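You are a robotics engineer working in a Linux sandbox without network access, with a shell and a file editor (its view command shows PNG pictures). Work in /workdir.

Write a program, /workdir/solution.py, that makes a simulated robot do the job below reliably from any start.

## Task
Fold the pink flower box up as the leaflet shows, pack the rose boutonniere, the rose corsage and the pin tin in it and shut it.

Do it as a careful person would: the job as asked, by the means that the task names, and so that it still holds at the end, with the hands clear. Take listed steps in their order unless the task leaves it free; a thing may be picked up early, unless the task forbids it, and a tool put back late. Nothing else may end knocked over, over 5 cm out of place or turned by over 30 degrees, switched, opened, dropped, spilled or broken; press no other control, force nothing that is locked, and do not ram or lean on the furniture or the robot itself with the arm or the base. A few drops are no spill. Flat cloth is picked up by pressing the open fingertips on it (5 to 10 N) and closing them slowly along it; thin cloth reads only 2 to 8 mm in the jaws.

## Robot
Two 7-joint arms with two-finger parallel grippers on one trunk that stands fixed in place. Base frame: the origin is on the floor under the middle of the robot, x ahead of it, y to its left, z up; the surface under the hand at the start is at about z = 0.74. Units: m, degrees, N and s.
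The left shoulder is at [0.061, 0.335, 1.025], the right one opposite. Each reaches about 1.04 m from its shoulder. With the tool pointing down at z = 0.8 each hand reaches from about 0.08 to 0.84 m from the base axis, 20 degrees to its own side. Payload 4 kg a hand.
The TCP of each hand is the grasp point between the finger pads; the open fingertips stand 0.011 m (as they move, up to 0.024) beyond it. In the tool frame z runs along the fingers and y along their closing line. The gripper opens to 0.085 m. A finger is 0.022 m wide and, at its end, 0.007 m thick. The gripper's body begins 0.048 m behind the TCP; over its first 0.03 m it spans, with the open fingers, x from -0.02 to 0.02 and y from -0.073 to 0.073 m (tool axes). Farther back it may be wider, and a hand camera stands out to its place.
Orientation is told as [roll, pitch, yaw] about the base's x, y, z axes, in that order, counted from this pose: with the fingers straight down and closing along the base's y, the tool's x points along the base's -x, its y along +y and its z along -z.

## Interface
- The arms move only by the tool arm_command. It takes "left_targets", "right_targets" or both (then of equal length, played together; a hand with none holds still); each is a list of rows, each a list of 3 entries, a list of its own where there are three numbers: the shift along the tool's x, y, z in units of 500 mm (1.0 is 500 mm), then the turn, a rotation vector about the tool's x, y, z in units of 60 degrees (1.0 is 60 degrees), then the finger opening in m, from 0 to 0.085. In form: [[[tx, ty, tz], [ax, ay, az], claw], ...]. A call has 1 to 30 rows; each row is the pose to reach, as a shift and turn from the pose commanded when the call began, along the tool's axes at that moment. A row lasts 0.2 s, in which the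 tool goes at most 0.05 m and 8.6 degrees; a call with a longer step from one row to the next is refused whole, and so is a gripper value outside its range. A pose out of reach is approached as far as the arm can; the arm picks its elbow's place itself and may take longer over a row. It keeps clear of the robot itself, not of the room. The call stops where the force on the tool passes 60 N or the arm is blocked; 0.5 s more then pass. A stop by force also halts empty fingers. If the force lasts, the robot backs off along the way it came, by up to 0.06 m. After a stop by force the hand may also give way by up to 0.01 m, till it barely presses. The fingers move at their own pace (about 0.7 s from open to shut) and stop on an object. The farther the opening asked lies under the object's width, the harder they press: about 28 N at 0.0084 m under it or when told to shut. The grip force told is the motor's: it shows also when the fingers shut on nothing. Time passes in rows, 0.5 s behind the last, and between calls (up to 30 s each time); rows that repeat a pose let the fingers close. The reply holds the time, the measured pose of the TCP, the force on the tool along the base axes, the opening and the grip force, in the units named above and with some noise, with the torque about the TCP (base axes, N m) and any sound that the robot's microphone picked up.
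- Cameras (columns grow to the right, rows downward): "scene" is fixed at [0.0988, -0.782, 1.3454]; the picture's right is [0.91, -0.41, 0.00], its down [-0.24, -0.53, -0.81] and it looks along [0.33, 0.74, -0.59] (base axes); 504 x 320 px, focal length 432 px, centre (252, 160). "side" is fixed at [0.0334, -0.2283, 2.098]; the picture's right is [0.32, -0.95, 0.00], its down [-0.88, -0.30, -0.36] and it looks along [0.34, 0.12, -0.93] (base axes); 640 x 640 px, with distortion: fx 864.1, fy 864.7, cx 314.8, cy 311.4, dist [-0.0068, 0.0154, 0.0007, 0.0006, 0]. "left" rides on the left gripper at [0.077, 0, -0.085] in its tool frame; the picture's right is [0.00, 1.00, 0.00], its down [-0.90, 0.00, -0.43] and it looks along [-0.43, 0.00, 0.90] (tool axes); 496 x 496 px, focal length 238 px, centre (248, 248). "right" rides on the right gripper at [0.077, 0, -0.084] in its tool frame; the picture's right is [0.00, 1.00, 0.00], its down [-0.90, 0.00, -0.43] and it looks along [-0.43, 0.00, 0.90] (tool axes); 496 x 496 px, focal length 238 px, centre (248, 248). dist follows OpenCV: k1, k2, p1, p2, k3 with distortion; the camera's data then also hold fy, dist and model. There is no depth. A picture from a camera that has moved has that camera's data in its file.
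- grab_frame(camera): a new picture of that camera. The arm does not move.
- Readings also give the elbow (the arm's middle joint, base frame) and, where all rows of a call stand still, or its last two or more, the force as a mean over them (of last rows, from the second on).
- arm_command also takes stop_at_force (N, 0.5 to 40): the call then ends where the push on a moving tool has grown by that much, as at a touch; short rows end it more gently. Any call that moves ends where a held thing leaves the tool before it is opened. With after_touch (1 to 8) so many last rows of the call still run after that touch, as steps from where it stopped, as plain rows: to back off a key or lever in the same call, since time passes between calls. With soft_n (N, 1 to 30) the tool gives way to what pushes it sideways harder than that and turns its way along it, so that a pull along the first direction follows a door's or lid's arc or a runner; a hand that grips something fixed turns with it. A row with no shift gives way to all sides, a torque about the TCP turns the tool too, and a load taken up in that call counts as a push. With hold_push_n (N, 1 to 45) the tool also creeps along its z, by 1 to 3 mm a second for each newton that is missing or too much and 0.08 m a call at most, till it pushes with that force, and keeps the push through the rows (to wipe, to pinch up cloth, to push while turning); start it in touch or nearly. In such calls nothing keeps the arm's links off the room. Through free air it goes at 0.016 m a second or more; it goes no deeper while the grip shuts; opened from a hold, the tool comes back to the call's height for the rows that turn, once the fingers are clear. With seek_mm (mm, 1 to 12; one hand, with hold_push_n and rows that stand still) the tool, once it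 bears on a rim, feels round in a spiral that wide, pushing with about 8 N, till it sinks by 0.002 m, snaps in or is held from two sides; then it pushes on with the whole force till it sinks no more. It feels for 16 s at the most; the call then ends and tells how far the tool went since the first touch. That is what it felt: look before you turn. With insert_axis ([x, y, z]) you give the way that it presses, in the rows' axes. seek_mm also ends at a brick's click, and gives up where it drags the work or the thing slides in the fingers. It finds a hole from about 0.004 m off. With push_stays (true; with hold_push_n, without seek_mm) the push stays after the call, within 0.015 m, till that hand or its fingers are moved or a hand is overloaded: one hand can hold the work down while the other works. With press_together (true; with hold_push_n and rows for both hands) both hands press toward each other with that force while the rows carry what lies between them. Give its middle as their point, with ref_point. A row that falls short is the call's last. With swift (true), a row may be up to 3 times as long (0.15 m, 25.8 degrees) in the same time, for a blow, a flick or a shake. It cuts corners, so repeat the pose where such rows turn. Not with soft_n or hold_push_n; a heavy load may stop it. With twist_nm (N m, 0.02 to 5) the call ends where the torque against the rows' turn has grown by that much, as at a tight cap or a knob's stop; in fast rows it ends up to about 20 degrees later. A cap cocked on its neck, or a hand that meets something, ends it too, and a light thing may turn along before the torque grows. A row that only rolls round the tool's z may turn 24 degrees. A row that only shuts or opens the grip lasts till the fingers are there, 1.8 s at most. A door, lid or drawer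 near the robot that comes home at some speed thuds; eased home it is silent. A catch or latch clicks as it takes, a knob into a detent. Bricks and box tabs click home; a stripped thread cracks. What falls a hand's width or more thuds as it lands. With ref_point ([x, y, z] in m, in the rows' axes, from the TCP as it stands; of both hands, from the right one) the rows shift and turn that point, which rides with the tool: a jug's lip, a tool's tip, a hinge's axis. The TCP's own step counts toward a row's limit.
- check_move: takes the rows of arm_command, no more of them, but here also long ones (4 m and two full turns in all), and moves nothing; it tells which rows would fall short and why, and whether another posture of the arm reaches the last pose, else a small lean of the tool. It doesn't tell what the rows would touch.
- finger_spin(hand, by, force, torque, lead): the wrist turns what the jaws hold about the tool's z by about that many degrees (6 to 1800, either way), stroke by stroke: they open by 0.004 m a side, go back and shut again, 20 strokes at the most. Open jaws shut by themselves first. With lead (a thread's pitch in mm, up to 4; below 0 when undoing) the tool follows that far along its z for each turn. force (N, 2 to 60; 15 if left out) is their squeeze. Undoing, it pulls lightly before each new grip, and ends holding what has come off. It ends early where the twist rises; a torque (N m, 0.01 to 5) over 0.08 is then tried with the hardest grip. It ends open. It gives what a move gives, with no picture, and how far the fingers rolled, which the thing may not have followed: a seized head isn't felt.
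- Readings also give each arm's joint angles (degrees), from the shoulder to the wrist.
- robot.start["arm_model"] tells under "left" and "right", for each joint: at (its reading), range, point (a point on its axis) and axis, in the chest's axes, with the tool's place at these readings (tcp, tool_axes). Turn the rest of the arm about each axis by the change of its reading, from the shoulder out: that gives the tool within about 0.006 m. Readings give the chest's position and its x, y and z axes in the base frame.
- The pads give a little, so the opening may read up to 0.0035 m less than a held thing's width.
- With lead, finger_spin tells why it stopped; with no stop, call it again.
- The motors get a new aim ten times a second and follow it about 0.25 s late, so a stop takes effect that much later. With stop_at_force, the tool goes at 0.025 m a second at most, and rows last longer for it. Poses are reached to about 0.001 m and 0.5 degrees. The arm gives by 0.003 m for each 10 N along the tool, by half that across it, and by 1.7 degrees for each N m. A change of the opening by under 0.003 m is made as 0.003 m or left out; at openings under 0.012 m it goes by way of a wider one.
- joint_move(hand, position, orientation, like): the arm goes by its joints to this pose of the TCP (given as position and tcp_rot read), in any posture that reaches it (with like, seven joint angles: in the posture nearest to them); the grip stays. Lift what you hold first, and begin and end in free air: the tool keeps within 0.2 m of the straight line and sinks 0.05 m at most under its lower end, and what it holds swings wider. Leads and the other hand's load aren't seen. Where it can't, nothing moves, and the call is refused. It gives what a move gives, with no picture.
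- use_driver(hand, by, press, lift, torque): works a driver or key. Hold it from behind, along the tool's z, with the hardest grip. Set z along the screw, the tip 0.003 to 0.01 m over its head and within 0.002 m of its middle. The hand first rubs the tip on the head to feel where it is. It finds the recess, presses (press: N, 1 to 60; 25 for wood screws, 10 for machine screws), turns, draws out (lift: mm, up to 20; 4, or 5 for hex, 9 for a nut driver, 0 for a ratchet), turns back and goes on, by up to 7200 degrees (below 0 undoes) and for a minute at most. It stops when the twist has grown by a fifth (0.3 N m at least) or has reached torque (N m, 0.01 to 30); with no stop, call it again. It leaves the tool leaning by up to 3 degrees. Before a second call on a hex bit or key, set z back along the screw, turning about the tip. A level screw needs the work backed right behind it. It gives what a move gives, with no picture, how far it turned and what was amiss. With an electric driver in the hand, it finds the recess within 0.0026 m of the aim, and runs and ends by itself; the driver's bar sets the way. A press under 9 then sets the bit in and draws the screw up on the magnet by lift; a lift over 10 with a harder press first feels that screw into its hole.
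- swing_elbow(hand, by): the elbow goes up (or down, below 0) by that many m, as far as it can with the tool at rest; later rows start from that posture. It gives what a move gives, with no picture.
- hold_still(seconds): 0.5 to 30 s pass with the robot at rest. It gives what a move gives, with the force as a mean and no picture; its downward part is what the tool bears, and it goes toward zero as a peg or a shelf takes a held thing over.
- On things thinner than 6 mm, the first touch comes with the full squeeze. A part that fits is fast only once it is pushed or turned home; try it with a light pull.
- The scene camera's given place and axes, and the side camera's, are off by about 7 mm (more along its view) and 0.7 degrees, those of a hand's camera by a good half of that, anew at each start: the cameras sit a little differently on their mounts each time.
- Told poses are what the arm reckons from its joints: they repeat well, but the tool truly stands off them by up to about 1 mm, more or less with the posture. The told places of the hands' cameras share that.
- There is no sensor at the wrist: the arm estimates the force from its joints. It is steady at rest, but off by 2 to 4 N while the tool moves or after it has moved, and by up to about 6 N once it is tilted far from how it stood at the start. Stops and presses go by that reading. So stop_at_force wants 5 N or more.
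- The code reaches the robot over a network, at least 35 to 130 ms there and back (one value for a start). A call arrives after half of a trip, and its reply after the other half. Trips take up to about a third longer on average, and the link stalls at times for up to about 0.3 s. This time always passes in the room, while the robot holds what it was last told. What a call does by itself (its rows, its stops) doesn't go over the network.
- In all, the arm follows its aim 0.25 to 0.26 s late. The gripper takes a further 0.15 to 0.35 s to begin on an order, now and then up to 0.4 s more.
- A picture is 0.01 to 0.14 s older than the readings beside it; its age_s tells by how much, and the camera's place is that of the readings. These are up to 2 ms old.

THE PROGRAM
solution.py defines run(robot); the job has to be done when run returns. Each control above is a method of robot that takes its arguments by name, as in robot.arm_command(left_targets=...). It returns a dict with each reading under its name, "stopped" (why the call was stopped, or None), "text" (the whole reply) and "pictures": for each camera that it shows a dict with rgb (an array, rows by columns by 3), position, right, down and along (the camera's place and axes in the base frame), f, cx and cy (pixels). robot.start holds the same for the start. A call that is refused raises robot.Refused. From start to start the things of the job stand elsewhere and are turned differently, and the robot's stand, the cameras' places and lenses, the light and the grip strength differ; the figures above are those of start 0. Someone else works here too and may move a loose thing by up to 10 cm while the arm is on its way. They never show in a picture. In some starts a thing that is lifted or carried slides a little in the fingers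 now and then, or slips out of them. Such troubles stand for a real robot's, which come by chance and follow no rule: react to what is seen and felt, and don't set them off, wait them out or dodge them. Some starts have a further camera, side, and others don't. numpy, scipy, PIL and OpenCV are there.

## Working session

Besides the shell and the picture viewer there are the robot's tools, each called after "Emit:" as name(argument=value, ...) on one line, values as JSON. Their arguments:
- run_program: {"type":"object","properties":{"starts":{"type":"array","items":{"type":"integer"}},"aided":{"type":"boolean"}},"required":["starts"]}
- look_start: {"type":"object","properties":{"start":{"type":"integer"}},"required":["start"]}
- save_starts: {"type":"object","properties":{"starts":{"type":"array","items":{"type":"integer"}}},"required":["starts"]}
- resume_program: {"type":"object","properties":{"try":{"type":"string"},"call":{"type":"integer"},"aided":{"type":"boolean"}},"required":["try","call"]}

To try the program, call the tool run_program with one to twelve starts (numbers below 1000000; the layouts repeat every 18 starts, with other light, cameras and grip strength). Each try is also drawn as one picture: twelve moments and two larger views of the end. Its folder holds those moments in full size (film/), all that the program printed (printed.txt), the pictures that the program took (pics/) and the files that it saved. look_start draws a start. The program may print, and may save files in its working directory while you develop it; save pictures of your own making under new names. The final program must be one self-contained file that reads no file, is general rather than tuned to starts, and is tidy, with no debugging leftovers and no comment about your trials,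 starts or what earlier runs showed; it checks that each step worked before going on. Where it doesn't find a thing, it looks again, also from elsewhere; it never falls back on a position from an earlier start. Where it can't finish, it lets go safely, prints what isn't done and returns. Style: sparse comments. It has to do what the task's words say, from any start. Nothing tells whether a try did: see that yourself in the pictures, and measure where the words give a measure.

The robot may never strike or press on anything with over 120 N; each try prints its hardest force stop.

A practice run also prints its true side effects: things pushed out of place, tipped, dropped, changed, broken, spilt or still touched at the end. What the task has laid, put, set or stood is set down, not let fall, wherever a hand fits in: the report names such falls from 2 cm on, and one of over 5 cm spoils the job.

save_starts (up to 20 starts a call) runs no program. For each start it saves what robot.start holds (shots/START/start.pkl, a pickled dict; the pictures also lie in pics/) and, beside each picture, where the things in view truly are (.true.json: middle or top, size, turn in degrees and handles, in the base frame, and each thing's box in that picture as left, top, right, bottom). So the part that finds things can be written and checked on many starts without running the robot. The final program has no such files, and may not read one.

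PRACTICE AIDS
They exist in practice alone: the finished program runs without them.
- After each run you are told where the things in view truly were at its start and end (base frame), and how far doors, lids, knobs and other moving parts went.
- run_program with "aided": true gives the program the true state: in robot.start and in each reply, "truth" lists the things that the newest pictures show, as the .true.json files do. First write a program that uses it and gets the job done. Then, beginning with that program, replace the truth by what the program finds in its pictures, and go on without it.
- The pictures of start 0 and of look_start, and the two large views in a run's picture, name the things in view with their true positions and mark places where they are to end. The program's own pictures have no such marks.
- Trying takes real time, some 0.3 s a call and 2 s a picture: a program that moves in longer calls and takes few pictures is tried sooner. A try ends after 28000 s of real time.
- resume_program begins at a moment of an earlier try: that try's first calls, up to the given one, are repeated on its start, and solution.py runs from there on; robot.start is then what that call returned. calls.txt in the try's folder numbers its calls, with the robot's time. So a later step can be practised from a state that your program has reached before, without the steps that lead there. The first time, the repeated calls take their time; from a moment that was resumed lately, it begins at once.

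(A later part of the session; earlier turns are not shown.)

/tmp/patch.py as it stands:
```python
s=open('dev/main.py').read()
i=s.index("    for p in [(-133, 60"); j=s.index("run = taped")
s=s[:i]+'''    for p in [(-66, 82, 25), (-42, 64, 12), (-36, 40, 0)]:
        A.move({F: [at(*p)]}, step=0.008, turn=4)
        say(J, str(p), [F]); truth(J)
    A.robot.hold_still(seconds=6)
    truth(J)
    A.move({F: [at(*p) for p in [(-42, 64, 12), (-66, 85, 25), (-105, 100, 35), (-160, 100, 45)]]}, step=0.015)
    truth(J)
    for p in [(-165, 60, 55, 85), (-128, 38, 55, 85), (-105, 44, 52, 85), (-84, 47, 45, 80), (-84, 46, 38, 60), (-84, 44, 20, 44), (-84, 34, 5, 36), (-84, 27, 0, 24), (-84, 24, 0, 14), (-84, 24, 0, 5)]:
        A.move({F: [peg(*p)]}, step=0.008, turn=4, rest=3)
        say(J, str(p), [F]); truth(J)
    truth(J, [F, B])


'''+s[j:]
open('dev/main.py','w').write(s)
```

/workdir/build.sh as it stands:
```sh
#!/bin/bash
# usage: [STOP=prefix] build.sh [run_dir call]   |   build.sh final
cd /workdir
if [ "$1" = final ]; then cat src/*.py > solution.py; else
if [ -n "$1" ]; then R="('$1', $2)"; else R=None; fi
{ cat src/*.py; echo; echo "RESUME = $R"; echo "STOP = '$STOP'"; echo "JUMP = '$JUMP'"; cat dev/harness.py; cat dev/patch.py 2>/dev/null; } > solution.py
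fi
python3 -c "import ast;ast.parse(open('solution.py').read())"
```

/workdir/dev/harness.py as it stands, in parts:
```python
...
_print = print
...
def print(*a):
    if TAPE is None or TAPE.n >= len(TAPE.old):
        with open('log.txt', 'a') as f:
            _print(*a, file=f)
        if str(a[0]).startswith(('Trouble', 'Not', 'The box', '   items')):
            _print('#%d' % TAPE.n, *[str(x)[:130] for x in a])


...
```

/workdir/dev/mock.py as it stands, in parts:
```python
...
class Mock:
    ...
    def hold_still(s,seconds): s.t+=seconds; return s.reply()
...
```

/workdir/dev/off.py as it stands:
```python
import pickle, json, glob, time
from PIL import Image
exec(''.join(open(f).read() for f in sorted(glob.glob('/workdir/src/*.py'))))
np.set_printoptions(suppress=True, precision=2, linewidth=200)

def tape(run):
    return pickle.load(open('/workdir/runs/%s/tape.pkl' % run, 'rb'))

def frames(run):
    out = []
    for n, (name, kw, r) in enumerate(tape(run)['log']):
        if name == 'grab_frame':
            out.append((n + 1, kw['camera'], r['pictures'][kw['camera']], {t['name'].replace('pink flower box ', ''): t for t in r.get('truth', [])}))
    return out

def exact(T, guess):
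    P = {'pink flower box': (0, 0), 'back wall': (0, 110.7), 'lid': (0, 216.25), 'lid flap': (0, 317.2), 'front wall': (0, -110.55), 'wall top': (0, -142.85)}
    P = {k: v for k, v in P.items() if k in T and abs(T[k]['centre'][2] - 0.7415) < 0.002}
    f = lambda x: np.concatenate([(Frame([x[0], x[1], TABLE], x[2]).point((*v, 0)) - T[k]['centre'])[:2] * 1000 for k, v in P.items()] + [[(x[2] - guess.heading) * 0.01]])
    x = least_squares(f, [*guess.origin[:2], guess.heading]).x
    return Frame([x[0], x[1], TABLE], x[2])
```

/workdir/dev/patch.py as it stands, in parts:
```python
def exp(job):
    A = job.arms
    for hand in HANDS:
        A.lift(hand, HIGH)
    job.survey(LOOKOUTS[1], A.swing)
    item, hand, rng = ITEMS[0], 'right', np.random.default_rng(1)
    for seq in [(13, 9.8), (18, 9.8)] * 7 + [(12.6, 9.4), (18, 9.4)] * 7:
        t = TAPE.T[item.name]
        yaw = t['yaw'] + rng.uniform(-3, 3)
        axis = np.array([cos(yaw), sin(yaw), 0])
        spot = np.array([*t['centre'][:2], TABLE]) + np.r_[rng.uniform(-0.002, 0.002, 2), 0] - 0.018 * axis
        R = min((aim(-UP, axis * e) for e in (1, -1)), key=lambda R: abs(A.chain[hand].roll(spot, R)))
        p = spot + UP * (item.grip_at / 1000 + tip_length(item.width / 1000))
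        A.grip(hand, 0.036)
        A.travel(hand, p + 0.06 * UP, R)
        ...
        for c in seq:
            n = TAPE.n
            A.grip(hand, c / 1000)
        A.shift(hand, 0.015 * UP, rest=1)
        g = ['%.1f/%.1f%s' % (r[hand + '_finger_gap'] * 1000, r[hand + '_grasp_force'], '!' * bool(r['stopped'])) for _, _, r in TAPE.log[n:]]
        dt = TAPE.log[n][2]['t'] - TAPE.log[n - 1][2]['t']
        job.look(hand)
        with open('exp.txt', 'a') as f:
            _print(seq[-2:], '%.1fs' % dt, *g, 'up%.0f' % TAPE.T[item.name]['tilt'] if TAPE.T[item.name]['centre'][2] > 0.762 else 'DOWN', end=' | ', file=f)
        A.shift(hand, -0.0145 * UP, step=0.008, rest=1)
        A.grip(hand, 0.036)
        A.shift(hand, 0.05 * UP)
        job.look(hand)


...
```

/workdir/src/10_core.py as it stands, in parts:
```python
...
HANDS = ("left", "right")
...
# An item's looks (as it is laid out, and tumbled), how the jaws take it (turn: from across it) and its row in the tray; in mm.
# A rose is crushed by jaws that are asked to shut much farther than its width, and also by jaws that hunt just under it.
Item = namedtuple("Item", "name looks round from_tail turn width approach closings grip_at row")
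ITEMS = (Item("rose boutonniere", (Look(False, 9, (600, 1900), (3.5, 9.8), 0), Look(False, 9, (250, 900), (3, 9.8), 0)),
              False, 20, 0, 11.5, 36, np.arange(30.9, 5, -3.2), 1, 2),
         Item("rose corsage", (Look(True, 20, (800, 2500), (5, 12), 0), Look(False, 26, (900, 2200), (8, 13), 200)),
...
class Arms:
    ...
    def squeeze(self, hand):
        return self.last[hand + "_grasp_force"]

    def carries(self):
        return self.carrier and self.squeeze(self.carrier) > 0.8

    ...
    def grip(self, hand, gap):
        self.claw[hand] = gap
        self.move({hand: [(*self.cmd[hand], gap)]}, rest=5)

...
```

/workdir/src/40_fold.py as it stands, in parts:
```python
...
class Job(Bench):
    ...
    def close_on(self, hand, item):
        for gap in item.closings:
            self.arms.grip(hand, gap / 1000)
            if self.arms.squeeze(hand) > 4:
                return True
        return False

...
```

```bash
cd /workdir; for s in 3 13; do cat runs/070_start$s/exp.txt; echo; echo; done
```

```text
(13, 9.8) 1.8s 9.9/0.0! 9.9/0.5 9.9/0.8 up3 | (18, 9.8) 2.2s 9.9/0.8 9.9/0.6 up3 | (13, 9.8) 1.8s 9.9/0.7 9.9/1.3 up3 | (18, 9.8) 2.2s 9.9/0.8 9.9/0.6 up3 | (13, 9.8) 1.8s 9.9/0.6 9.9/0.6 up3 | (18, 9.8) 2.2s 9.9/1.2 9.9/0.4 up3 | (13, 9.8) 1.8s 9.9/1.5 9.9/1.2 up3 | (18, 9.8) 2.2s 9.9/1.2 9.9/1.4 up3 | (13, 9.8) 1.8s 9.9/1.1 9.9/1.8 up2 | (18, 9.8) 2.2s 9.9/1.2 9.9/1.3 up3 | (13, 9.8) 1.8s 9.6/1.9 9.6/2.0 up3 | (18, 9.8) 2.2s 9.9/1.5 9.9/1.9 up3 | (13, 9.8) 1.8s 9.6/1.0 9.6/1.5 up3 | (18, 9.8) 2.2s 9.6/1.6 9.6/2.5 up3 | (12.6, 9.4) 1.9s 9.6/1.8 9.6/1.5 up4 | (18, 9.4) 2.2s 9.6/2.1 9.6/1.7 up2 | (12.6, 9.4) 1.8s 9.6/1.6 9.6/2.0 up3 | (18, 9.4) 2.2s 9.6/1.6 9.6/1.6 up3 | (12.6, 9.4) 1.8s 9.6/1.6 9.6/2.3 up3 | (18, 9.4) 2.2s 9.6/2.1 9.6/2.5 up3 | (12.6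, 9.4) 1.8s 9.6/2.1 9.6/1.6 up3 | (18, 9.4) 2.2s 9.6/2.3 9.6/2.2 up3 | (12.6, 9.4) 1.8s 9.6/2.1 9.6/2.3 up3 | (18, 9.4) 2.2s 9.6/2.4 9.6/2.2 up3 | (12.6, 9.4) 1.8s 9.6/2.5 9.6/2.6 up3 | (18, 9.4) 2.2s 9.6/2.4 9.6/2.3 up3 | (12.6, 9.4) 1.8s 9.6/2.3 9.6/2.1 up3 | (18, 9.4) 2.0s 9.6/2.4 9.6/1.9 up3 | 

(13, 9.8) 1.8s 19.5/0.1! 9.9/0.0 9.9/0.0 DOWN | (18, 9.8) 2.1s 9.9/0.1 9.9/0.0 DOWN | (13, 9.8) 1.7s 9.9/0.2 9.9/0.0 DOWN | (18, 9.8) 2.1s 9.9/0.1 9.9/0.0 DOWN | (13, 9.8) 1.8s 9.9/0.0 9.9/0.0 DOWN | (18, 9.8) 2.1s 9.9/0.1 9.9/0.0 DOWN | (13, 9.8) 1.7s 9.9/0.1 9.9/0.0 DOWN | (18, 9.8) 1.9s 9.9/0.1 9.9/0.1 DOWN | (13, 9.8) 1.8s 9.9/0.2 9.9/0.1 DOWN | (18, 9.8) 2.2s 9.9/0.1 9.9/0.1 DOWN | (13, 9.8) 1.7s 9.9/0.0 9.9/0.0 DOWN | (18, 9.8) 1.9s 9.9/0.1 9.9/0.0 DOWN | (13, 9.8) 1.7s 9.9/0.1 9.9/0.1 DOWN | (18, 9.8) 2.2s 9.9/0.2 9.9/0.2 DOWN | (12.6, 9.4) 1.7s 9.9/0.0 9.9/0.1 DOWN | (18, 9.4) 1.9s 9.9/0.1 9.9/0.1 DOWN | (12.6, 9.4) 1.8s 9.9/0.0 9.9/0.1 DOWN | (18, 9.4) 2.5s 9.9/0.0 9.9/0.0 DOWN | (12.6, 9.4) 1.8s 9.9/0.2 9.9/0.1 DOWN | (18, 9.4) 2.1s 9.9/0.1 9.9/0.1 DOWN | (12.6, 9.4) 1.8s 9.9/0.0 9.9/0.0 DOWN | (18, 9.4) 2.0s 9.9/0.0 9.9/0.0 DOWN | (12.6, 9.4) 1.7s 9.9/0.1 9.9/0.1 DOWN | (18, 9.4) 2.1s 9.9/0.0 9.9/0.0 DOWN | (12.6, 9.4) 1.7s 9.9/0.0 9.9/0.1 DOWN | (18, 9.4) 2.2s 9.9/0.0 9.9/0.1 DOWN | (12.6, 9.4) 1.8s 9.9/0.0 9.9/0.1 DOWN | (18, 9.4) 2.2s 9.9/0.0 9.9/0.1 DOWN | 
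```

```bash
cd /workdir; cat > /tmp/a.py <<'E'
exec(open('/workdir/dev/off.py').read())
import glob,os,collections
rows=[]
for run in sorted(glob.glob('/workdir/runs/0[3-6]*')):
    run=os.path.basename(run)
    if run[:3] in('069',): continue
    try: t=tape(run)
    except Exception as e: continue
    gs={h:np.median([r[h+'_grasp_force'] for _,_,r in t['log'] if isinstance(r,dict) and 't' in r and r[h+'_finger_gap']<0.0005] or [0]) for h in HANDS}
    for h in HANDS:
        pc=None
        for n,(name,kw,r) in enumerate(t['log'],1):
            if name!='arm_command' or not isinstance(r,dict) or not kw.get(h+'_targets'): continue
            c=kw[h+'_targets'][-1][2]*1000; f=r[h+'_grasp_force']; g=r[h+'_finger_gap']*1000
            if pc is not None and c<pc-1 and c>1 and (f>0.6 or r['stopped']) and n>250:
                rows.append((round(g),round(gs[h]),round(pc,1),round(c,1),round(g,1),f,'!' if r['stopped'] else '',run.split('start')[1]))
            pc=c
rows=sorted(set(rows),key=lambda r:(r[3]//8,r[1]))
last=None
for r in rows:
    if r[3]//8!=last: print(); print('==')
    last=r[3]//8
    print('gs%d %.1f>%.1f:%.1f/%.1f%s'%r[1:7],end=' | ')
E
python3 /tmp/a.py
```

```text
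==
gs12 36.0>3.0:10.5/12.0 | gs12 36.0>3.0:10.5/11.8 | gs15 10.0>2.0:9.3/12.3 | gs16 10.0>2.0:9.3/12.3 | gs17 10.0>2.0:9.3/12.5 | gs17 10.0>2.0:9.1/17.7 | gs17 10.0>2.0:9.1/14.1 | gs18 8.5>5.3:10.4/0.2! | gs22 10.0>2.0:9.3/17.4 | gs22 10.0>2.0:9.3/20.5 | gs22 10.0>2.0:9.3/17.0 | gs24 36.0>3.0:9.2/17.8 | gs24 10.0>2.0:9.2/18.6 | gs24 10.0>2.0:9.2/29.7 | gs24 10.0>2.0:9.2/17.3 | gs28 10.0>2.0:9.2/29.2 | gs28 10.0>2.0:9.4/27.0 | gs28 10.0>2.0:9.4/7.3 | gs28 10.0>2.0:9.2/26.5 | gs28 10.0>2.0:9.2/26.6 | gs29 36.0>3.0:9.4/20.1 | gs30 8.5>5.3:8.3/11.4 | 
==
gs12 11.7>8.5:10.8/4.1 | gs13 11.7>8.5:10.8/4.9 | gs15 14.0>10.0:15.9/10.7 | gs15 20.0>14.0:19.5/12.0 | gs15 21.0>12.0:19.5/17.3 | gs16 11.7>8.5:11.2/4.3 | gs16 20.0>14.0:19.5/12.0 | gs16 11.7>8.5:10.9/7.7 | gs16 14.0>10.0:15.9/10.7 | gs17 11.7>8.5:10.9/8.0 | gs17 14.0>10.0:15.3/10.6 | gs17 20.0>14.0:14.7/1.5! | gs17 14.0>10.0:9.9/3.3 | gs17 14.0>10.0:11.2/2.1 | gs17 20.0>14.0:15.2/4.0! | gs17 20.0>14.0:16.8/5.7 | gs18 14.9>11.7:13.2/3.3 | gs18 11.7>8.5:9.2/3.2 | gs18 11.7>8.5:10.8/5.9 | gs18 18.1>14.9:15.2/0.7 | gs20 11.7>8.5:10.9/6.0 | gs20 11.7>8.5:10.9/5.7 | gs21 11.7>8.5:10.7/6.5 | gs21 11.7>8.5:10.7/6.3 | gs21 11.7>8.5:11.3/5.3 | gs22 20.0>14.0:14.5/2.7 | gs22 20.0>14.0:14.5/1.6 | gs22 11.7>8.5:10.7/5.0 | gs22 14.0>10.0:10.7/1.9 | gs22 11.7>8.5:10.7/5.9 | gs22 14.0>10.0:11.3/2.8 | gs22 11.7>8.5:11.3/8.2 | gs22 11.7>8.5:10.7/4.7 | gs22 11.7>8.5:10.9/6.8 | gs22 14.0>10.0:11.3/2.7 | gs22 20.0>14.0:13.9/3.7 | gs22 14.9>11.7:11.9/1.9 | gs22 11.7>8.5:10.7/6.6 | gs24 14.0>10.0:9.2/1.8! | gs24 14.0>10.0:11.1/1.7 | gs24 20.0>14.0:14.9/1.9 | gs24 11.7>8.5:10.8/5.9 | gs24 20.0>14.0:14.3/1.2 | gs24 11.7>8.5:10.8/5.9 | gs24 20.0>14.0:13.2/2.3 | gs24 11.7>8.5:10.9/6.5 | gs24 14.0>10.0:10.0/1.8! | gs25 11.7>8.5:10.7/6.8 | gs28 14.0>10.0:10.4/1.0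 | gs28 14.0>10.0:9.4/6.9! | gs28 11.7>8.5:10.8/6.9 | gs28 20.0>14.0:15.5/1.6! | gs28 14.0>10.0:10.8/1.8 | gs28 20.0>14.0:13.7/2.8! | gs28 14.0>10.0:9.9/1.5 | gs28 20.0>14.0:14.0/2.9! | gs28 20.0>14.0:13.6/2.5 | gs28 14.0>10.0:9.9/2.5! | gs28 11.7>8.5:10.8/7.4 | gs28 20.0>14.0:14.4/1.9 | gs29 11.7>8.5:10.7/7.1 | gs29 11.7>8.5:10.8/7.5 | gs29 11.7>8.5:10.7/6.7 | gs30 11.7>8.5:10.4/5.2 | gs30 11.7>8.5:10.8/6.9 | gs30 14.0>10.0:10.4/2.8! | gs30 11.7>8.5:10.9/7.6 | gs30 20.0>14.0:15.5/8.4 | gs33 11.7>8.5:18.4/0.0! | gs33 11.7>8.5:10.9/8.3 | gs34 11.7>8.5:10.9/8.4 | 
==
gs15 30.0>21.0:26.4/10.0 | gs15 28.0>20.0:22.8/4.2 | gs16 28.0>20.0:22.8/4.2 | gs17 28.0>20.0:20.8/2.3 | gs17 28.0>20.0:20.7/0.9 | gs22 36.0>18.1:17.1/2.2 | gs22 28.0>20.0:20.9/1.4! | gs22 28.0>20.0:19.7/3.9! | gs22 36.0>18.1:19.1/2.4 | gs22 28.0>20.0:20.9/0.7! | gs22 36.0>18.1:28.1/24.5 | gs24 28.0>20.0:20.5/1.2 | gs24 28.0>20.0:20.8/0.7 | gs24 28.0>20.0:20.0/1.5 | gs28 28.0>20.0:19.2/2.3 | gs28 28.0>20.0:20.9/1.6 | gs28 28.0>20.0:18.3/2.8 | gs28 28.0>20.0:18.7/2.4 | gs28 28.0>20.0:18.4/1.4! | gs30 28.0>20.0:19.1/5.8 | 
==
gs15 33.0>27.0:27.6/1.6 | gs16 33.0>27.0:27.6/1.6 | gs17 33.0>27.0:28.0/1.4 | gs17 33.0>27.0:30.3/5.6 | gs17 33.0>27.0:28.8/4.4 | gs22 33.0>27.0:28.1/4.6 | gs22 33.0>27.0:28.7/4.7 | gs22 33.0>27.0:28.4/4.5 | gs23 33.0>27.0:28.1/4.7 | gs23 33.0>27.0:28.1/3.6 | gs24 33.0>27.0:26.5/2.2 | gs24 33.0>27.0:28.1/1.9 | gs24 33.0>27.0:26.5/2.1 | gs28 33.0>27.0:25.6/6.6 | gs28 33.0>27.0:27.7/1.2 | gs28 33.0>27.0:27.6/1.1 | gs28 33.0>27.0:28.4/3.6 | gs28 33.0>27.0:28.4/4.6 | gs30 33.0>27.0:25.2/13.1 | 
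==
gs15 44.0>38.0:38.7/1.6 | gs15 40.0>36.0:36.3/0.7 | gs15 38.0>33.0:34.5/2.1 | gs16 38.0>33.0:35.5/7.6 | gs16 38.0>33.0:34.5/2.1 | gs16 44.0>38.0:38.7/1.1 | gs16 44.0>38.0:38.7/1.6 | gs16 38.0>33.0:34.7/4.8 | gs17 44.0>38.0:39.3/1.1 | gs17 38.0>33.0:33.6/1.2 | gs17 44.0>38.0:38.4/1.1 | gs17 38.0>33.0:34.5/3.5 | gs17 66.0>33.0:38.7/10.4 | gs17 44.0>38.0:38.7/1.2 | gs22 38.0>33.0:33.6/0.8 | gs22 44.0>38.0:38.9/1.0 | gs22 38.0>33.0:31.9/2.1 | gs22 38.0>33.0:34.5/3.8 | gs22 44.0>38.0:38.9/1.3 | gs23 44.0>38.0:38.9/2.0 | gs23 44.0>38.0:38.2/0.7 | gs23 38.0>33.0:33.1/0.9 | gs23 38.0>33.0:32.8/0.7 | gs24 38.0>33.0:34.0/2.4 | gs24 44.0>38.0:38.1/1.1 | gs24 44.0>38.0:38.3/1.1 | gs25 66.0>33.0:37.2/13.3 | gs28 38.0>33.0:33.1/1.0 | gs28 44.0>38.0:38.2/1.0 | gs28 44.0>38.0:38.8/0.8 | gs28 38.0>33.0:33.2/0.9 | gs28 44.0>38.0:37.9/0.7 | gs28 38.0>33.0:33.1/0.8 | gs28 44.0>38.0:38.2/1.2 | gs28 38.0>33.0:32.8/0.9 | gs28 38.0>33.0:32.8/1.0 | gs29 66.0>33.0:36.4/14.4 | gs30 44.0>38.0:36.4/4.3 | gs30 41.2>38.0:40.3/10.0 | gs30 38.0>33.0:33.1/4.4 | gs33 41.2>38.0:40.0/7.2 | 
==
gs12 50.2>47.0:50.1/3.3 | gs13 72.0>44.0:49.5/20.2 | gs15 50.8>47.6:49.5/3.2 | gs15 72.0>43.5:48.0/8.1 | gs16 50.2>47.0:49.6/3.4 | gs16 50.2>47.0:49.6/17.7 | gs16 85.0>44.0:44.8/0.8 | gs16 72.0>43.5:47.7/9.8 | gs17 85.0>44.0:45.1/1.3 | gs17 72.0>44.0:49.6/20.5 | gs17 50.8>47.6:46.7/15.3! | gs18 50.8>47.6:49.6/3.6 | gs18 50.2>47.0:49.6/16.6 | gs18 50.8>47.6:49.3/4.7 | gs20 50.8>47.6:48.6/1.6! | gs20 47.6>44.4:48.0/7.7 | gs20 72.0>43.5:47.6/9.3 | gs20 50.8>47.6:49.6/3.9 | gs20 47.6>44.4:46.7/7.5 | gs20 50.2>47.0:49.3/16.4 | gs20 50.8>47.6:48.9/2.9! | gs20 47.6>44.4:47.3/5.8 | gs20 50.2>47.0:49.3/15.5 | gs21 50.8>47.6:49.7/4.1 | gs21 50.8>47.6:49.3/3.1 | gs21 50.8>47.6:49.1/3.6 | gs21 72.0>44.0:49.6/16.4 | gs21 50.2>47.0:49.6/17.1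 | gs21 47.6>44.4:48.0/6.6 | gs22 50.8>47.6:56.8/0.7 | gs22 50.2>47.0:49.6/17.8 | gs22 50.2>47.0:49.6/16.4 | gs22 50.2>47.0:49.6/16.6 | gs22 50.8>47.6:48.4/2.1 | gs22 50.8>47.6:49.6/2.9 | gs22 50.2>47.0:49.6/16.5 | gs22 50.2>47.0:49.6/16.3 | gs22 50.2>47.0:49.3/17.8 | gs22 47.6>44.4:48.0/7.8 | gs22 50.8>47.6:49.3/3.9 | gs22 47.6>44.4:47.3/5.9 | gs22 50.2>47.0:49.6/16.4 | gs22 85.0>44.0:44.7/1.7 | gs23 85.0>44.0:44.6/1.2 | gs24 50.2>47.0:49.7/17.0 | gs24 50.2>47.0:49.6/17.3 | gs24 50.2>47.0:49.6/18.3 | gs24 85.0>44.0:44.3/0.8 | gs24 74.0>41.0:49.6/31.5 | gs25 50.8>47.6:48.7/4.3 | gs25 50.2>47.0:49.6/17.5 | gs26 47.6>44.4:47.6/9.6 | gs26 50.8>47.6:49.2/3.3 | gs26 47.6>44.4:47.6/10.1 | gs26 50.8>47.6:49.1/3.0 | gs27 50.8>47.6:49.1/5.1 | gs28 47.6>44.4:47.5/11.4 | gs28 50.8>47.6:49.1/5.3 | gs28 50.2>47.0:49.6/16.6 | gs28 85.0>44.0:44.6/0.7 | gs28 85.0>44.0:44.4/0.7 | gs28 50.8>47.6:49.3/3.3 | gs28 50.2>47.0:49.6/19.1 | gs29 44.4>41.2:46.2/16.3 | gs29 50.2>47.0:49.6/17.6 | gs29 47.6>44.4:47.7/9.5 | gs29 72.0>43.5:47.4/10.7 | gs29 72.0>44.0:49.6/17.9 | gs29 50.8>47.6:49.2/5.6 | gs29 50.8>47.6:49.6/4.2 | gs29 50.2>47.0:49.7/18.9 | gs29 74.0>41.0:49.7/38.3 | gs30 50.2>47.0:49.7/18.1 | gs30 50.2>47.0:49.7/17.6 | gs30 47.6>44.4:46.8/6.6 | gs30 50.8>47.6:53.6/1.9! | gs30 72.0>44.0:49.7/27.0 | gs30 47.6>44.4:50.4/1.5! | gs30 85.0>44.0:45.4/2.6 | gs30 50.8>47.6:48.1/0.0! | gs30 44.4>41.2:44.5/0.0! | gs30 50.2>47.0:49.7/17.8 | gs31 72.0>43.5:47.3/13.8 | gs31 50.8>47.6:48.4/2.5 | gs31 47.6>44.4:45.5/1.9! | gs31 44.4>41.2:43.7/6.4 | gs33 50.8>47.6:48.7/4.1 | gs33 44.4>41.2:43.5/0.1! | gs33 47.6>44.4:53.6/0.1! | gs33 50.8>47.6:48.0/0.1! | gs33 50.2>47.0:49.6/21.2 | gs33 72.0>44.0:49.3/24.0 | gs34 72.0>43.5:46.7/14.0 | gs34 50.2>47.0:49.6/20.8 | 
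==
gs15 54.0>50.8:51.3/1.8 | gs15 54.0>50.8:52.8/3.2 | gs15 57.2>54.0:54.0/1.4 | gs17 57.2>54.0:53.1/0.8 | gs17 54.0>50.8:51.2/1.9 | gs18 54.0>50.8:50.1/1.5! | gs21 54.0>50.8:51.4/1.6 | gs21 54.0>50.8:51.2/0.8 | gs22 57.2>54.0:54.5/0.9 | gs22 54.0>50.8:51.9/2.7 | gs22 57.2>54.0:53.9/0.9 | gs22 54.0>50.8:51.3/2.3 | gs22 54.0>50.8:51.3/1.9 | gs27 54.0>50.8:51.2/1.4 | gs28 54.0>50.8:50.8/1.4 | gs29 57.2>54.0:52.2/1.1 | gs29 54.0>50.8:50.7/1.5 | gs29 54.0>50.8:51.1/0.7 | gs33 54.0>50.8:51.2/0.8 | 
==
gs15 72.0>57.2:56.1/1.3 | gs27 72.0>57.2:57.5/0.9 | gs33 60.4>57.2:57.7/0.9 | 
```

```bash
cd /workdir; cat dev/slips.py | head -20; python3 - <<'E'
s=open('dev/patch.py').read()
s=s.replace("[(13, 9.8), (18, 9.8)] * 7 + [(12.6, 9.4), (18, 9.4)] * 7","[(15, 11.2), (15, 10.9), (15, 10.6)] * 4 + [(15, 11.7, 7.6)] * 12 + [(15, 11.7, 7.0)] * 6")
s=s.replace("_print(seq[-2:], '%.1fs' % dt,","_print(seq[-1],")
open('dev/patch.py','w').write(s)
E
./build.sh; echo ok
```

```text
exec(open('/workdir/dev/off.py').read())
import sys
for run in sys.argv[1:]:
    try: t=tape(run); L=open('/workdir/runs/%s/log.txt'%run).read().split('\n')
    except Exception: continue
    marks=[(int(l.split()[0][1:]),l.split()[-1]) for l in L if l.startswith('#') and ('packing' in l or 'shutting' in l)]
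    if not marks: continue
    prev=None; t0=None
    for n,(name,kw,r) in enumerate(t['log'],1):
        if n<=marks[0][0] or not isinstance(r,dict) or name!='arm_command': continue
        what=[m for k,m in marks if k<n][-1]
        if what=='lid': break
        for h in HANDS:
            if not kw.get(h+'_targets'): continue
            z=(r[h+'_position'][2]-TABLE-0.02)*1000
            if prev and prev[h+'_grasp_force']>2 and kw[h+'_targets'][-1][2]>0.001 and r['stopped'] and 'held' in r['stopped'] and r[h+'_grasp_force']<0.9:
                print(run,'#%d'%n,what,'z %.0f -> %.0f'%((prev[h+'_position'][2]-TABLE-0.02)*1000,z),'squeeze %.1f'%prev[h+'_grasp_force'],r['stopped'][:18], len(kw[h+'_targets']))
        prev=r
ok
```

Emit:
run_program(starts=[3,13], aided=true)

```text
start 3: the program ran to its end; ended at 494 s after 356 calls; force stops 0; side effects: boutonniere broken; picture: runs/071_start3/film.png
truly, at the start (base frame, m): pink flower box middle [0.612, -0.086, 0.741], turned 3.0 degrees; rose boutonniere middle [0.614, -0.345, 0.753], turned 2.0 degrees; pink flower box inside top [0.612, -0.084, 0.743], turned 3.0 degrees; rose corsage middle [0.554, 0.343, 0.755], turned -42.0 degrees; pin tin middle [0.463, -0.372, 0.75], turned -98.0 degrees; pink flower box left lid wing middle [0.496, 0.127, 0.741], turned to 0.0 degrees (shut 90.0, open 0.0); pink flower box lid middle [0.6, 0.13, 0.741], turned to 0.0 degrees (shut 90.0, open 0.0); pink flower box lid flap middle [0.595, 0.231, 0.741], turned to 0.0 degrees (shut 90.0, open 0.0); pink flower box left back ear middle [0.491, 0.015, 0.741], turned to 0.0 degrees (shut 90.0, open 0.0); pink flower box back wall middle [0.606, 0.025, 0.741], turned to -0.0 degrees (shut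 90.0, open 0.0); pink flower box right lid wing middle [0.704, 0.139, 0.741], turned to 0.0 degrees (shut 90.0, open 0.0); pink flower box right back ear middle [0.722, 0.028, 0.741], turned to 0.0 degrees (shut 90.0, open 0.0); pink flower box left side middle [0.497, -0.092, 0.741], turned to -0.0 degrees (shut 90.0, open 0.0); pink flower box left front ear middle [0.503, -0.2, 0.741], turned to -0.0 degrees (shut 90.0, open 0.0); pink flower box inner wall middle [0.622, -0.261, 0.741], turned to -0.0 degrees (shut 90.0, open 0.0); pink flower box wall top middle [0.62, -0.229, 0.741], turned to -0.0 degrees (shut 90.0, open 0.0)
truly, at the end (base frame, m): pink flower box middle [0.612, -0.086, 0.741], turned 3.0 degrees; rose boutonniere middle [0.614, -0.314, 0.753], turned 9.0 degrees; pink flower box inside top [0.612, -0.084, 0.743], turned 3.0 degrees; rose corsage middle [0.554, 0.343, 0.755], turned -42.0 degrees; pin tin middle [0.463, -0.372, 0.75], turned -98.0 degrees; pink flower box inner wall middle [0.622, -0.261, 0.741], turned to 0.0 degrees (shut 90.0, open 0.0); pink flower box wall top middle [0.62, -0.229, 0.742], turned to -0.0 degrees (shut 90.0, open 0.0); pink flower box front wall middle [0.619, -0.196, 0.742], turned to 0.0 degrees (shut 90.0, open 0.0); pink flower box left front ear middle [0.503, -0.2, 0.741], turned to -0.0 degrees (shut 90.0, open 0.0); pink flower box right front ear middle [0.734, -0.187, 0.741], turned to -0.0 degrees (shut 90.0, open 0.0); pink flower box left side middle [0.497, -0.092, 0.741], turned to -0.0 degrees (shut 90.0, open 0.0); pink flower box right side middle [0.728, -0.079, 0.741], turned to 0.0 degrees (shut 90.0, open 0.0); pink flower box back wall middle [0.606, 0.025, 0.741], turned to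 0.0 degrees (shut 90.0, open 0.0); pink flower box left back ear middle [0.491, 0.015, 0.742], turned to 0.0 degrees (shut 90.0, open 0.0); flower box leaflet middle [0.896, -0.11, 0.873], turned -93.0 degrees; pink flower box right back ear middle [0.722, 0.028, 0.741], turned to 0.0 degrees (shut 90.0, open 0.0)
truly, parts that move: pink flower box left lid wing turns from 90 (shut) to 0 (open) degrees: 0 at the start, 0 to 0 on the way, 0 at the end; pink flower box lid turns from 90 (shut) to 0 (open) degrees: 0 at the start, 0 to 0 on the way, 0 at the end; pink flower box lid flap turns from 90 (shut) to 0 (open) degrees: 0 at the start, 0 to 0 on the way, 0 at the end; pink flower box left back ear turns from 90 (shut) to 0 (open) degrees: 0 at the start, 0 to 0 on the way, 0 at the end; pink flower box back wall turns from 90 (shut) to 0 (open) degrees: -0 at the start, -0 to -0 on the way, 0 at the end; pink flower box right lid wing turns from 90 (shut) to 0 (open) degrees: 0 at the start, 0 to 0 on the way, 0 at the end; pink flower box right back ear turns from 90 (shut) to 0 (open) degrees: 0 at the start, 0 to 0 on the way, 0 at the end; pink flower box left side turns from 90 (shut) to 0 (open) degrees: -0 at the start, -0 to -0 on the way, -0 at the end
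#356 The box is folded, packed and shut.

start 13: the program ran to its end; ended at 476 s after 357 calls; force stops 0; side effects: boutonniere broken; picture: runs/071_start13/film.png
truly, at the start (base frame, m): pink flower box middle [0.437, -0.073, 0.741], turned 8.0 degrees; rose boutonniere middle [0.556, -0.389, 0.753], turned -29.0 degrees; pink flower box inside top [0.436, -0.071, 0.743], turned 8.0 degrees; rose corsage middle [0.459, 0.35, 0.755], turned -93.0 degrees; pin tin middle [0.297, -0.38, 0.75], turned 111.0 degrees; pink flower box right back ear middle [0.536, 0.05, 0.741], turned to 0.0 degrees (shut 90.0, open 0.0); pink flower box right lid wing middle [0.509, 0.16, 0.741], turned to 0.0 degrees (shut 90.0, open 0.0); pink flower box back wall middle [0.421, 0.037, 0.741], turned to -0.0 degrees (shut 90.0, open 0.0); pink flower box right side middle [0.551, -0.056, 0.741], turned to -0.0 degrees (shut 90.0, open 0.0); pink flower box lid middle [0.406, 0.142, 0.741], turned to 0.0 degrees (shut 90.0, open 0.0); pink flower box inner wall middle [0.461, -0.246, 0.741], turned to -0.0 degrees (shut 90.0, open 0.0); pink flower box lid flap middle [0.392, 0.241, 0.741], turned to 0.0 degrees (shut 90.0, open 0.0); pink flower box wall top middle [0.457, -0.214, 0.741], turned to -0.0 degrees (shut 90.0, open 0.0); pink flower box left back ear middle [0.307, 0.018, 0.741], turned to 0.0 degrees (shut 90.0, open 0.0); pink flower box left lid wing middle [0.302, 0.13, 0.741], turned to 0.0 degrees (shut 90.0, open 0.0); pink flower box right front ear middle [0.566, -0.163, 0.741], turned to -0.0 degrees (shut 90.0, open 0.0)
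truly, at the end (base frame, m): pink flower box middle [0.437, -0.073, 0.741], turned 8.0 degrees; rose boutonniere middle [0.561, -0.389, 0.753], turned -28.0 degrees; pink flower box inside top [0.436, -0.071, 0.743], turned 8.0 degrees; rose corsage middle [0.459, 0.35, 0.755], turned -93.0 degrees; pin tin middle [0.297, -0.38, 0.75], turned 111.0 degrees; pink flower box inner wall middle [0.461, -0.246, 0.741], turned to -0.0 degrees (shut 90.0, open 0.0); pink flower box wall top middle [0.457, -0.214, 0.741], turned to -0.0 degrees (shut 90.0, open 0.0); pink flower box right front ear middle [0.566, -0.163, 0.741], turned to -0.0 degrees (shut 90.0, open 0.0); pink flower box front wall middle [0.452, -0.182, 0.741], turned to -0.0 degrees (shut 90.0, open 0.0); pink flower box left front ear middle [0.337, -0.195, 0.741], turned to -0.0 degrees (shut 90.0, open 0.0); flower box leaflet middle [0.768, -0.153, 0.873], turned -76.0 degrees; pink flower box right side middle [0.551, -0.056, 0.741], turned to -0.0 degrees (shut 90.0, open 0.0); pink flower box left side middle [0.322, -0.089, 0.741], turned to -0.0 degrees (shut 90.0, open 0.0); pink flower box lid flap middle [0.392, 0.241, 0.741], turned to 0.0 degrees (shut 90.0, open 0.0); pink flower box lid middle [0.406, 0.142, 0.741], turned to 0.0 degrees (shut 90.0, open 0.0); pink flower box right lid wing middle [0.509, 0.16, 0.741], turned to 0.0 degrees (shut 90.0, open 0.0)
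truly, parts that move: pink flower box right back ear turns from 90 (shut) to 0 (open) degrees: 0 at the start, 0 to 0 on the way, 0 at the end; pink flower box right lid wing turns from 90 (shut) to 0 (open) degrees: 0 at the start, 0 to 0 on the way, 0 at the end; pink flower box back wall turns from 90 (shut) to 0 (open) degrees: -0 at the start, -0 to -0 on the way, -0 at the end; pink flower box right side turns from 90 (shut) to 0 (open) degrees: -0 at the start, -0 to -0 on the way, -0 at the end; pink flower box lid turns from 90 (shut) to 0 (open) degrees: 0 at the start, 0 to 0 on the way, 0 at the end; pink flower box inner wall turns from 90 (shut) to 0 (open) degrees: -0 at the start, -0 to -0 on the way, -0 at the end; pink flower box lid flap turns from 90 (shut) to 0 (open) degrees: 0 at the start, 0 to 0 on the way, 0 at the end; pink flower box wall top turns from 90 (shut) to 0 (open) degrees: -0 at the start, -0 to -0 on the way, -0 at the end
#357 The box is folded, packed and shut.
```

```bash
cd /workdir; for s in 3 13; do cat runs/071_start$s/exp.txt; echo; echo; done
```

```text
11.2 11.2/0.9 11.2/0.3 up3 | 10.9 11.7/0.3 11.7/1.0 up1 | 10.6 11.2/2.5 11.2/2.1 up3 | 11.2 11.2/1.2 11.2/1.1 up3 | 10.9 11.7/1.3 11.7/0.4 up3 | 10.6 11.2/2.1 11.2/2.5 up3 | 11.2 11.2/1.5 11.2/0.8 up3 | 10.9 11.7/0.7 11.7/1.2 up3 | 10.6 11.2/2.6 11.2/2.4 up3 | 11.2 11.2/0.8 11.2/0.8 up3 | 10.9 11.2/0.8 11.2/1.1 up2 | 10.6 11.2/1.9 11.2/2.3 up3 | 7.6 9.9/14.0 9.9/13.9 up3 | 7.6 9.9/6.6 9.9/7.6 up3 | 7.6 9.6/15.2 9.6/15.7 up3 | 7.6 9.1/17.0 9.1/16.9 up2 | 7.6 8.8/18.5 8.8/18.8 up3 | 7.6 9.1/4.9 9.1/5.4 up3 | 7.6 9.1/5.4 9.1/6.0 up3 | 7.6 9.1/6.2 9.1/5.4 up3 | 7.6 9.1/5.6 9.1/5.8 up3 | 7.6 9.1/7.2 9.1/7.5 up3 | 7.6 9.1/6.4 9.1/5.9 up3 | 7.6 9.1/6.1 9.1/6.0 up3 | 7.0 9.1/6.2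 9.1/6.4 up2 | 7.0 9.1/7.0 9.1/6.9 up3 | 7.0 9.1/6.1 9.1/6.1 up3 | 7.0 9.1/6.7 9.1/6.7 up3 | 7.0 9.1/6.2 9.1/6.8 up3 | 7.0 9.1/6.8 9.1/6.0 up4 | 

11.2 11.2/1.2 11.2/0.7 up3 | 10.9 11.5/0.7 11.2/0.2 up2 | 10.6 11.2/2.2 11.2/1.9 up3 | 11.2 11.2/1.7 11.2/1.1 up3 | 10.9 11.5/0.3 11.5/0.6 up2 | 10.6 11.2/2.5 11.2/2.7 up3 | 11.2 11.2/1.1 11.2/1.4 up3 | 10.9 11.2/0.9 11.2/0.6 up3 | 10.6 11.2/2.7 11.2/2.8 up3 | 11.2 11.2/1.4 11.2/1.2 up3 | 10.9 11.2/0.8 11.2/0.5 up3 | 10.6 11.2/2.2 11.2/2.4 up2 | 7.6 9.9/16.1 9.9/16.3 up3 | 7.6 9.9/8.1 9.9/8.3 up3 | 7.6 9.6/16.8 9.6/16.5 up2 | 7.6 9.9/8.5 9.9/7.5 up3 | 7.6 9.6/16.9 9.6/16.9 up3 | 7.6 9.9/8.5 9.9/8.4 up3 | 7.6 9.1/17.1 9.1/17.6 up3 | 7.6 9.1/19.2 9.6/20.3 up2 | 7.6 9.1/18.8 8.8/19.5 up3 | 7.6 9.6/5.5 9.6/5.2 up2 | 7.6 9.1/5.1 9.1/5.7 up3 | 7.6 9.1/5.9 9.1/5.4 up3 | 7.0 8.3/20.4 8.0/0.2! 8.0/0.1 DOWN | 7.0 8.8/7.1 8.8/7.5 up3 | 7.0 8.3/23.0 8.3/23.5 up3 | 7.0 8.3/22.9 8.3/22.8 up3 | 7.0 8.0/23.0 8.0/22.4 up3 | 7.0 8.0/23.6 8.0/23.6 up2 | 
```

```bash
cd /workdir; mv dev/patch.py old/patch_stem.py; grep -n "squeeze\|carries" src/*.py; python3 - <<'E'
p='src/10_core.py'; s=open(p).read()
s=s.replace('''# A rose is crushed by jaws that are asked to shut much farther than its width, and also by jaws that hunt just under it.
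''','''# Jaws asked to shut a millimetre under its width would crush the boutonniere's hard stem, so they feel their way in.
''')
s=s.replace("np.arange(30.9, 5, -3.2)","np.r_[16:12:-0.6, 11.8:8:-0.3]")
s=s.replace('''        return self.last[hand + "_grasp_force"]
''','''        return np.mean([self.robot.hold_still(seconds=0.5)[hand + "_grasp_force"] for _ in range(4)])
''')
s=s.replace("self.squeeze(self.carrier) > 0.8","self.squeeze(self.carrier) > 0.4")
open(p,'w').write(s)
p='src/40_fold.py'; s=open(p).read()
s=s.replace('''            if self.arms.squeeze(hand) > 4:
                return True
''','''            if self.arms.squeeze(hand) > 1.1:
                return True
            self.arms.grip(hand, (gap + 4) / 1000)
''')
open(p,'w').write(s)
E
cat src/30_bench.py; grep -n "t=.*packing the rose b" runs/068_*/log.txt
```

```text
src/10_core.py:193:    def squeeze(self, hand):
src/10_core.py:196:    def carries(self):
src/10_core.py:197:        return self.carrier and self.squeeze(self.carrier) > 0.8
src/10_core.py:247:                if "held thing" not in stop or self.carrier and not self.carries():
src/40_fold.py:304:            if self.arms.squeeze(hand) > 4:
src/40_fold.py:360:        if not A.carries():
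src/40_fold.py:386:        if not A.carries():


# Places high over the table to look from: x, y to either side of the box, and the tilt outward.
LOOKOUTS = ((0.42, 0.32, 20), (0.42, 0.30, -5), (0.46, 0.52, 10), (0.46, 0.17, 10))
HIGH = TABLE + 0.38


class Bench:
    """Both hands and their cameras at the box. One hand comes from the box's front, the other from its lid."""

    def __init__(self, robot):
        self.arms = Arms(robot)
        self.mounts = {h: np.zeros(6) for h in HANDS}
        self.bias = {h: np.zeros(3) for h in HANDS}
        self.box = self.ground = self.holding = self.coming = None
        self.angles = {}
        self.packed = np.zeros(FLOOR.shape[:2], np.uint8)
        self.tilted, self.tried = 0.0, 0

    @property
    def front(self):
        return "right" if self.box.heading > 0 else "left"

    @property
    def back(self):
        return other(self.front)

    def end(self, hand):
        return -1 if hand == self.front else 1

    def finger(self, hand, tip, lean=0.0, box=None):
        """Shut jaws, across the box, leaning toward the hand's own end as nearly by this much as the arm allows."""
        e, chain, poses = self.end(hand), self.arms.chain[hand], []
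        for a in [lean] + sorted(range(-8, 40), key=lambda a: abs(a - lean)):
            corner = UP * 11 * (abs(sin(a)) - sin(lean))
            poses.append((box or self.box).pose(tip + corner, [0, -e * sin(a), -cos(a)], [0, e * cos(a), -sin(a)]))
            if not chain.strain(*poses[-1][:2]):
                break
        return min(poses, key=lambda pose: abs(chain.strain(*pose[:2])))

    def lead(self, hand, y, z, lean):
        """The same on the box's middle line, placed by the fingertips' leading edge."""
        return self.finger(hand, np.array([0, y + 11 * self.end(hand) * cos(lean), z - 11 * sin(lean)]), lean)

    def lengthwise(self, y, z, lean=0.0, gap=0.0):
        """The front hand with its jaws closing along the box, placed by the leading finger's outer corner."""
        u = np.array([0, cos(lean), sin(lean)])
        return self.box.pose(np.array([0, y, z]) - u * (gap / 2 + FINGER), [0, sin(lean), -cos(lean)], AHEAD, gap / 1000)

    def astride(self, y, z, lean, gap):
        """The same, placed by the trailing finger's inner corner."""
        return self.lengthwise(y + (gap + FINGER) * cos(lean), z + (gap + FINGER) * sin(lean), lean, gap)

    def tip(self, hand, commanded=False):
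        p, R = self.arms.cmd[hand] if commanded else self.arms.pose(hand)
        return self.box.local(p + R[:, 2] * tip_length(self.arms.claw[hand]))

    def force(self, hand):
        return self.box.M.T @ (self.arms.force(hand) - self.bias[hand])

    def tare(self, hand):
        self.bias[hand] = self.arms.force(hand)

    def nudge(self, hand, by, step=0.004):
        self.arms.shift(hand, self.box.M @ np.asarray(by, float) / 1000, step, rest=2)

    def bear(self, hand, want):
        for _ in range(4):
            miss = self.force(hand) - want
            if np.abs(miss).max() < 2.5:
                break
            self.nudge(hand, np.clip(miss * [0.7, 0.7, 0.5], -8, 8))

    def rise(self, hand, z):
        height = self.tip(hand, True)[2]
        if height < z:
            self.arms.lift(hand, self.arms.cmd[hand][0][2] + (z - height) / 1000)

    def land(self, hand, pose_at):
        """Brings the fingertips down beside the card, till they just touch the table or, beyond its edge, a little lower."""
        self.arms.move({hand: [pose_at(200), pose_at(40)]})
        self.arms.move({hand: [pose_at(4)]}, rest=2, stop_at_force=9)
        self.tare(hand)
        self.nudge(hand, (0, 0, -4.5))
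        for _ in range(4):
            if self.force(hand)[2] > (2 if self.tip(hand)[2] < 0 else 5):
                break
            self.nudge(hand, (0, 0, -1))

    def push_edge(self, hand, inward, newtons, farthest):
        """Pushes on till the card pushes back this hard; tells whether it did within so many mm."""
        start = self.tip(hand)
        for _ in range(12):
            miss = newtons + self.force(hand) @ inward
            if miss < 1.5:
                return True
            if (self.tip(hand) - start) @ inward > farthest:
                break
            self.nudge(hand, inward * min(0.6 * miss, 7.0))
        return False

    def ready(self, hand):
        """Lifts a hand off the box, to where its camera looks along it."""
        if self.holding and self.holding[0] == hand:
            self.holding = None
        self.rise(hand, 90)
        self.rise(hand, 200)
        p, R, _ = self.finger(hand, (0, -130, 200) if hand == self.front else (0, 300, 230), 20)
        self.arms.travel(hand, p, R)
        if self.arms.claw[hand] and hand != self.arms.carrier:
            self.arms.grip(hand, 0)

    def hands_off(self):
        if self.holding:
            self.ready(self.holding[0])

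    def hold(self, hand, y, want):
        """Presses the card down on its middle line with this force."""
        if self.holding != (hand, y):
            self.hands_off()
            self.ready(other(hand))
            self.arms.travel(hand, *self.finger(hand, (0, y, 200), 20)[:2])
            self.arms.move({hand: [self.finger(hand, (0, y, 90), 20)]}, rest=1)
            self.locate(self.look_both())
            self.arms.move({hand: [self.finger(hand, (0, y, 70), 20), self.finger(hand, (0, y, 12), 20)]}, rest=2, stop_at_force=9)
            self.tare(hand)
            self.nudge(hand, (0, 0, -9))
            self.holding = hand, y
            self.bear(hand, want)
            self.locate([self.look(other(hand))])
            if np.linalg.norm(self.tip(hand)[:2] - (0, y)) > 10:
                raise Trouble("the box has moved")
        self.bear(hand, want)

    def withdraw(self):
        """Backs both hands off along their fingers and lifts them well over the box."""
        self.holding = None
        for hand in HANDS:
            p, R = self.arms.cmd[hand]
            if p[2] < TABLE + 0.24:
                with suppress(OutOfReach):
                    self.arms.move({hand: [(self.arms.chain[hand].within(p - 0.07 * R[:, 2], R), R, self.arms.claw[hand])]})
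                with suppress(OutOfReach):
                    self.arms.lift(hand, max(TABLE + 0.26, self.arms.cmd[hand][0][2]))

    def look(self, hand):
        return View(self.arms.robot.grab_frame(camera=hand)["pictures"][hand], hand, self.mounts)

    def look_both(self):
        return [self.look(hand) for hand in HANDS]

    def survey(self, lookout=LOOKOUTS[0], go=None):
        x, y, tilt = lookout
        A, middle = self.arms, np.clip(self.box.origin[1], -0.08, 0.08) if self.box else 0
        for hand in sorted(HANDS, key=lambda h: A.cmd[h][0][1] * A.chain[h].side):
            pose = np.array([x, middle + y * A.chain[hand].side, HIGH]), aim([sin(tilt), 0, -cos(tilt)], AHEAD)
            (go or A.travel)(hand, *pose)
            if abs(A.joints(hand)[2]) > 35:  # the upper arm winds up where it stands upright
                A.swing(hand, *pose)
            if A.claw[hand] and hand != self.arms.carrier:
                A.grip(hand, 0)
        return self.look_both()

    def fit(self, views, box, angles):
        """Only the creases of a tray that isn't locked yet may have changed for good."""
        locked = angles.get("front") == 90
        loose = [name for name in angles if not locked and (name in ("front", "inner") or name[0] == "side")]
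        sprung = [name for name in angles if name in ("back", "lid", "flap") or name[0] == "wing"]
        box, fitted, found = fit_box(views, box, angles, loose + sprung)
        return box, {**angles, **{name: fitted[name] for name in loose}}, found

    def locate(self, views):
        """Brings the box's place up to date; a single picture counts only where it shows a clear shift."""
        box, angles, found = self.fit(views, self.box, self.angles)
        if found < 0.5:
            raise Trouble("the box isn't seen where it should be")
        if len(views) > 1 or np.linalg.norm(box.origin - self.box.origin) > 0.005:
            self.box, self.angles = box, angles

    def confirm(self, hand, folded, slack):
        """Looks whether the creases have stayed at these angles rather than the slack ones."""
        angles = {**self.angles, **folded}
        self.rise(hand, 90)
        self.rise(hand, 200)
        counts = self.look(hand).shows_out(self.box, angles, slack)
        self.ready(hand)
        card, seen = counts + self.look(hand).shows_out(self.box, angles, slack)
        if card >= 0.4 * seen:
            raise Trouble("the card hasn't stayed as it was folded")
        self.angles = angles

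    def find_box(self):
        """Looks for the box all over the table, as it was last seen or as the work in hand would leave it."""
        near, headings = (self.box.origin, self.box.heading + np.arange(-36, 37, 6)) if self.box else ((0.5, 0, TABLE), range(0, 360, 6))
        for lookout in LOOKOUTS:
            views = self.survey(lookout)
            states = [self.angles] + ([{**self.angles, **self.coming}] if self.coming else [])
            box, angles, found = max((self.fit(views, search_box(views, near, a, headings), a) for a in states), key=lambda fit: fit[2])
            if found > 0.5:
                self.box, self.angles = box, angles
                return views
        raise Trouble("the box isn't to be seen")
runs/068_start0/log.txt:60:#336 t=614 packing the rose boutonniere
runs/068_start13/log.txt:60:#339 t=611 packing the rose boutonniere
runs/068_start14/log.txt:60:#335 t=643 packing the rose boutonniere
runs/068_start15/log.txt:59:#350 t=625 packing the rose boutonniere
runs/068_start17/log.txt:59:#354 t=660 packing the rose boutonniere
runs/068_start3/log.txt:59:#352 t=649 packing the rose boutonniere
```

```bash
cd /workdir; ./build.sh
```

```text
(no output)
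```

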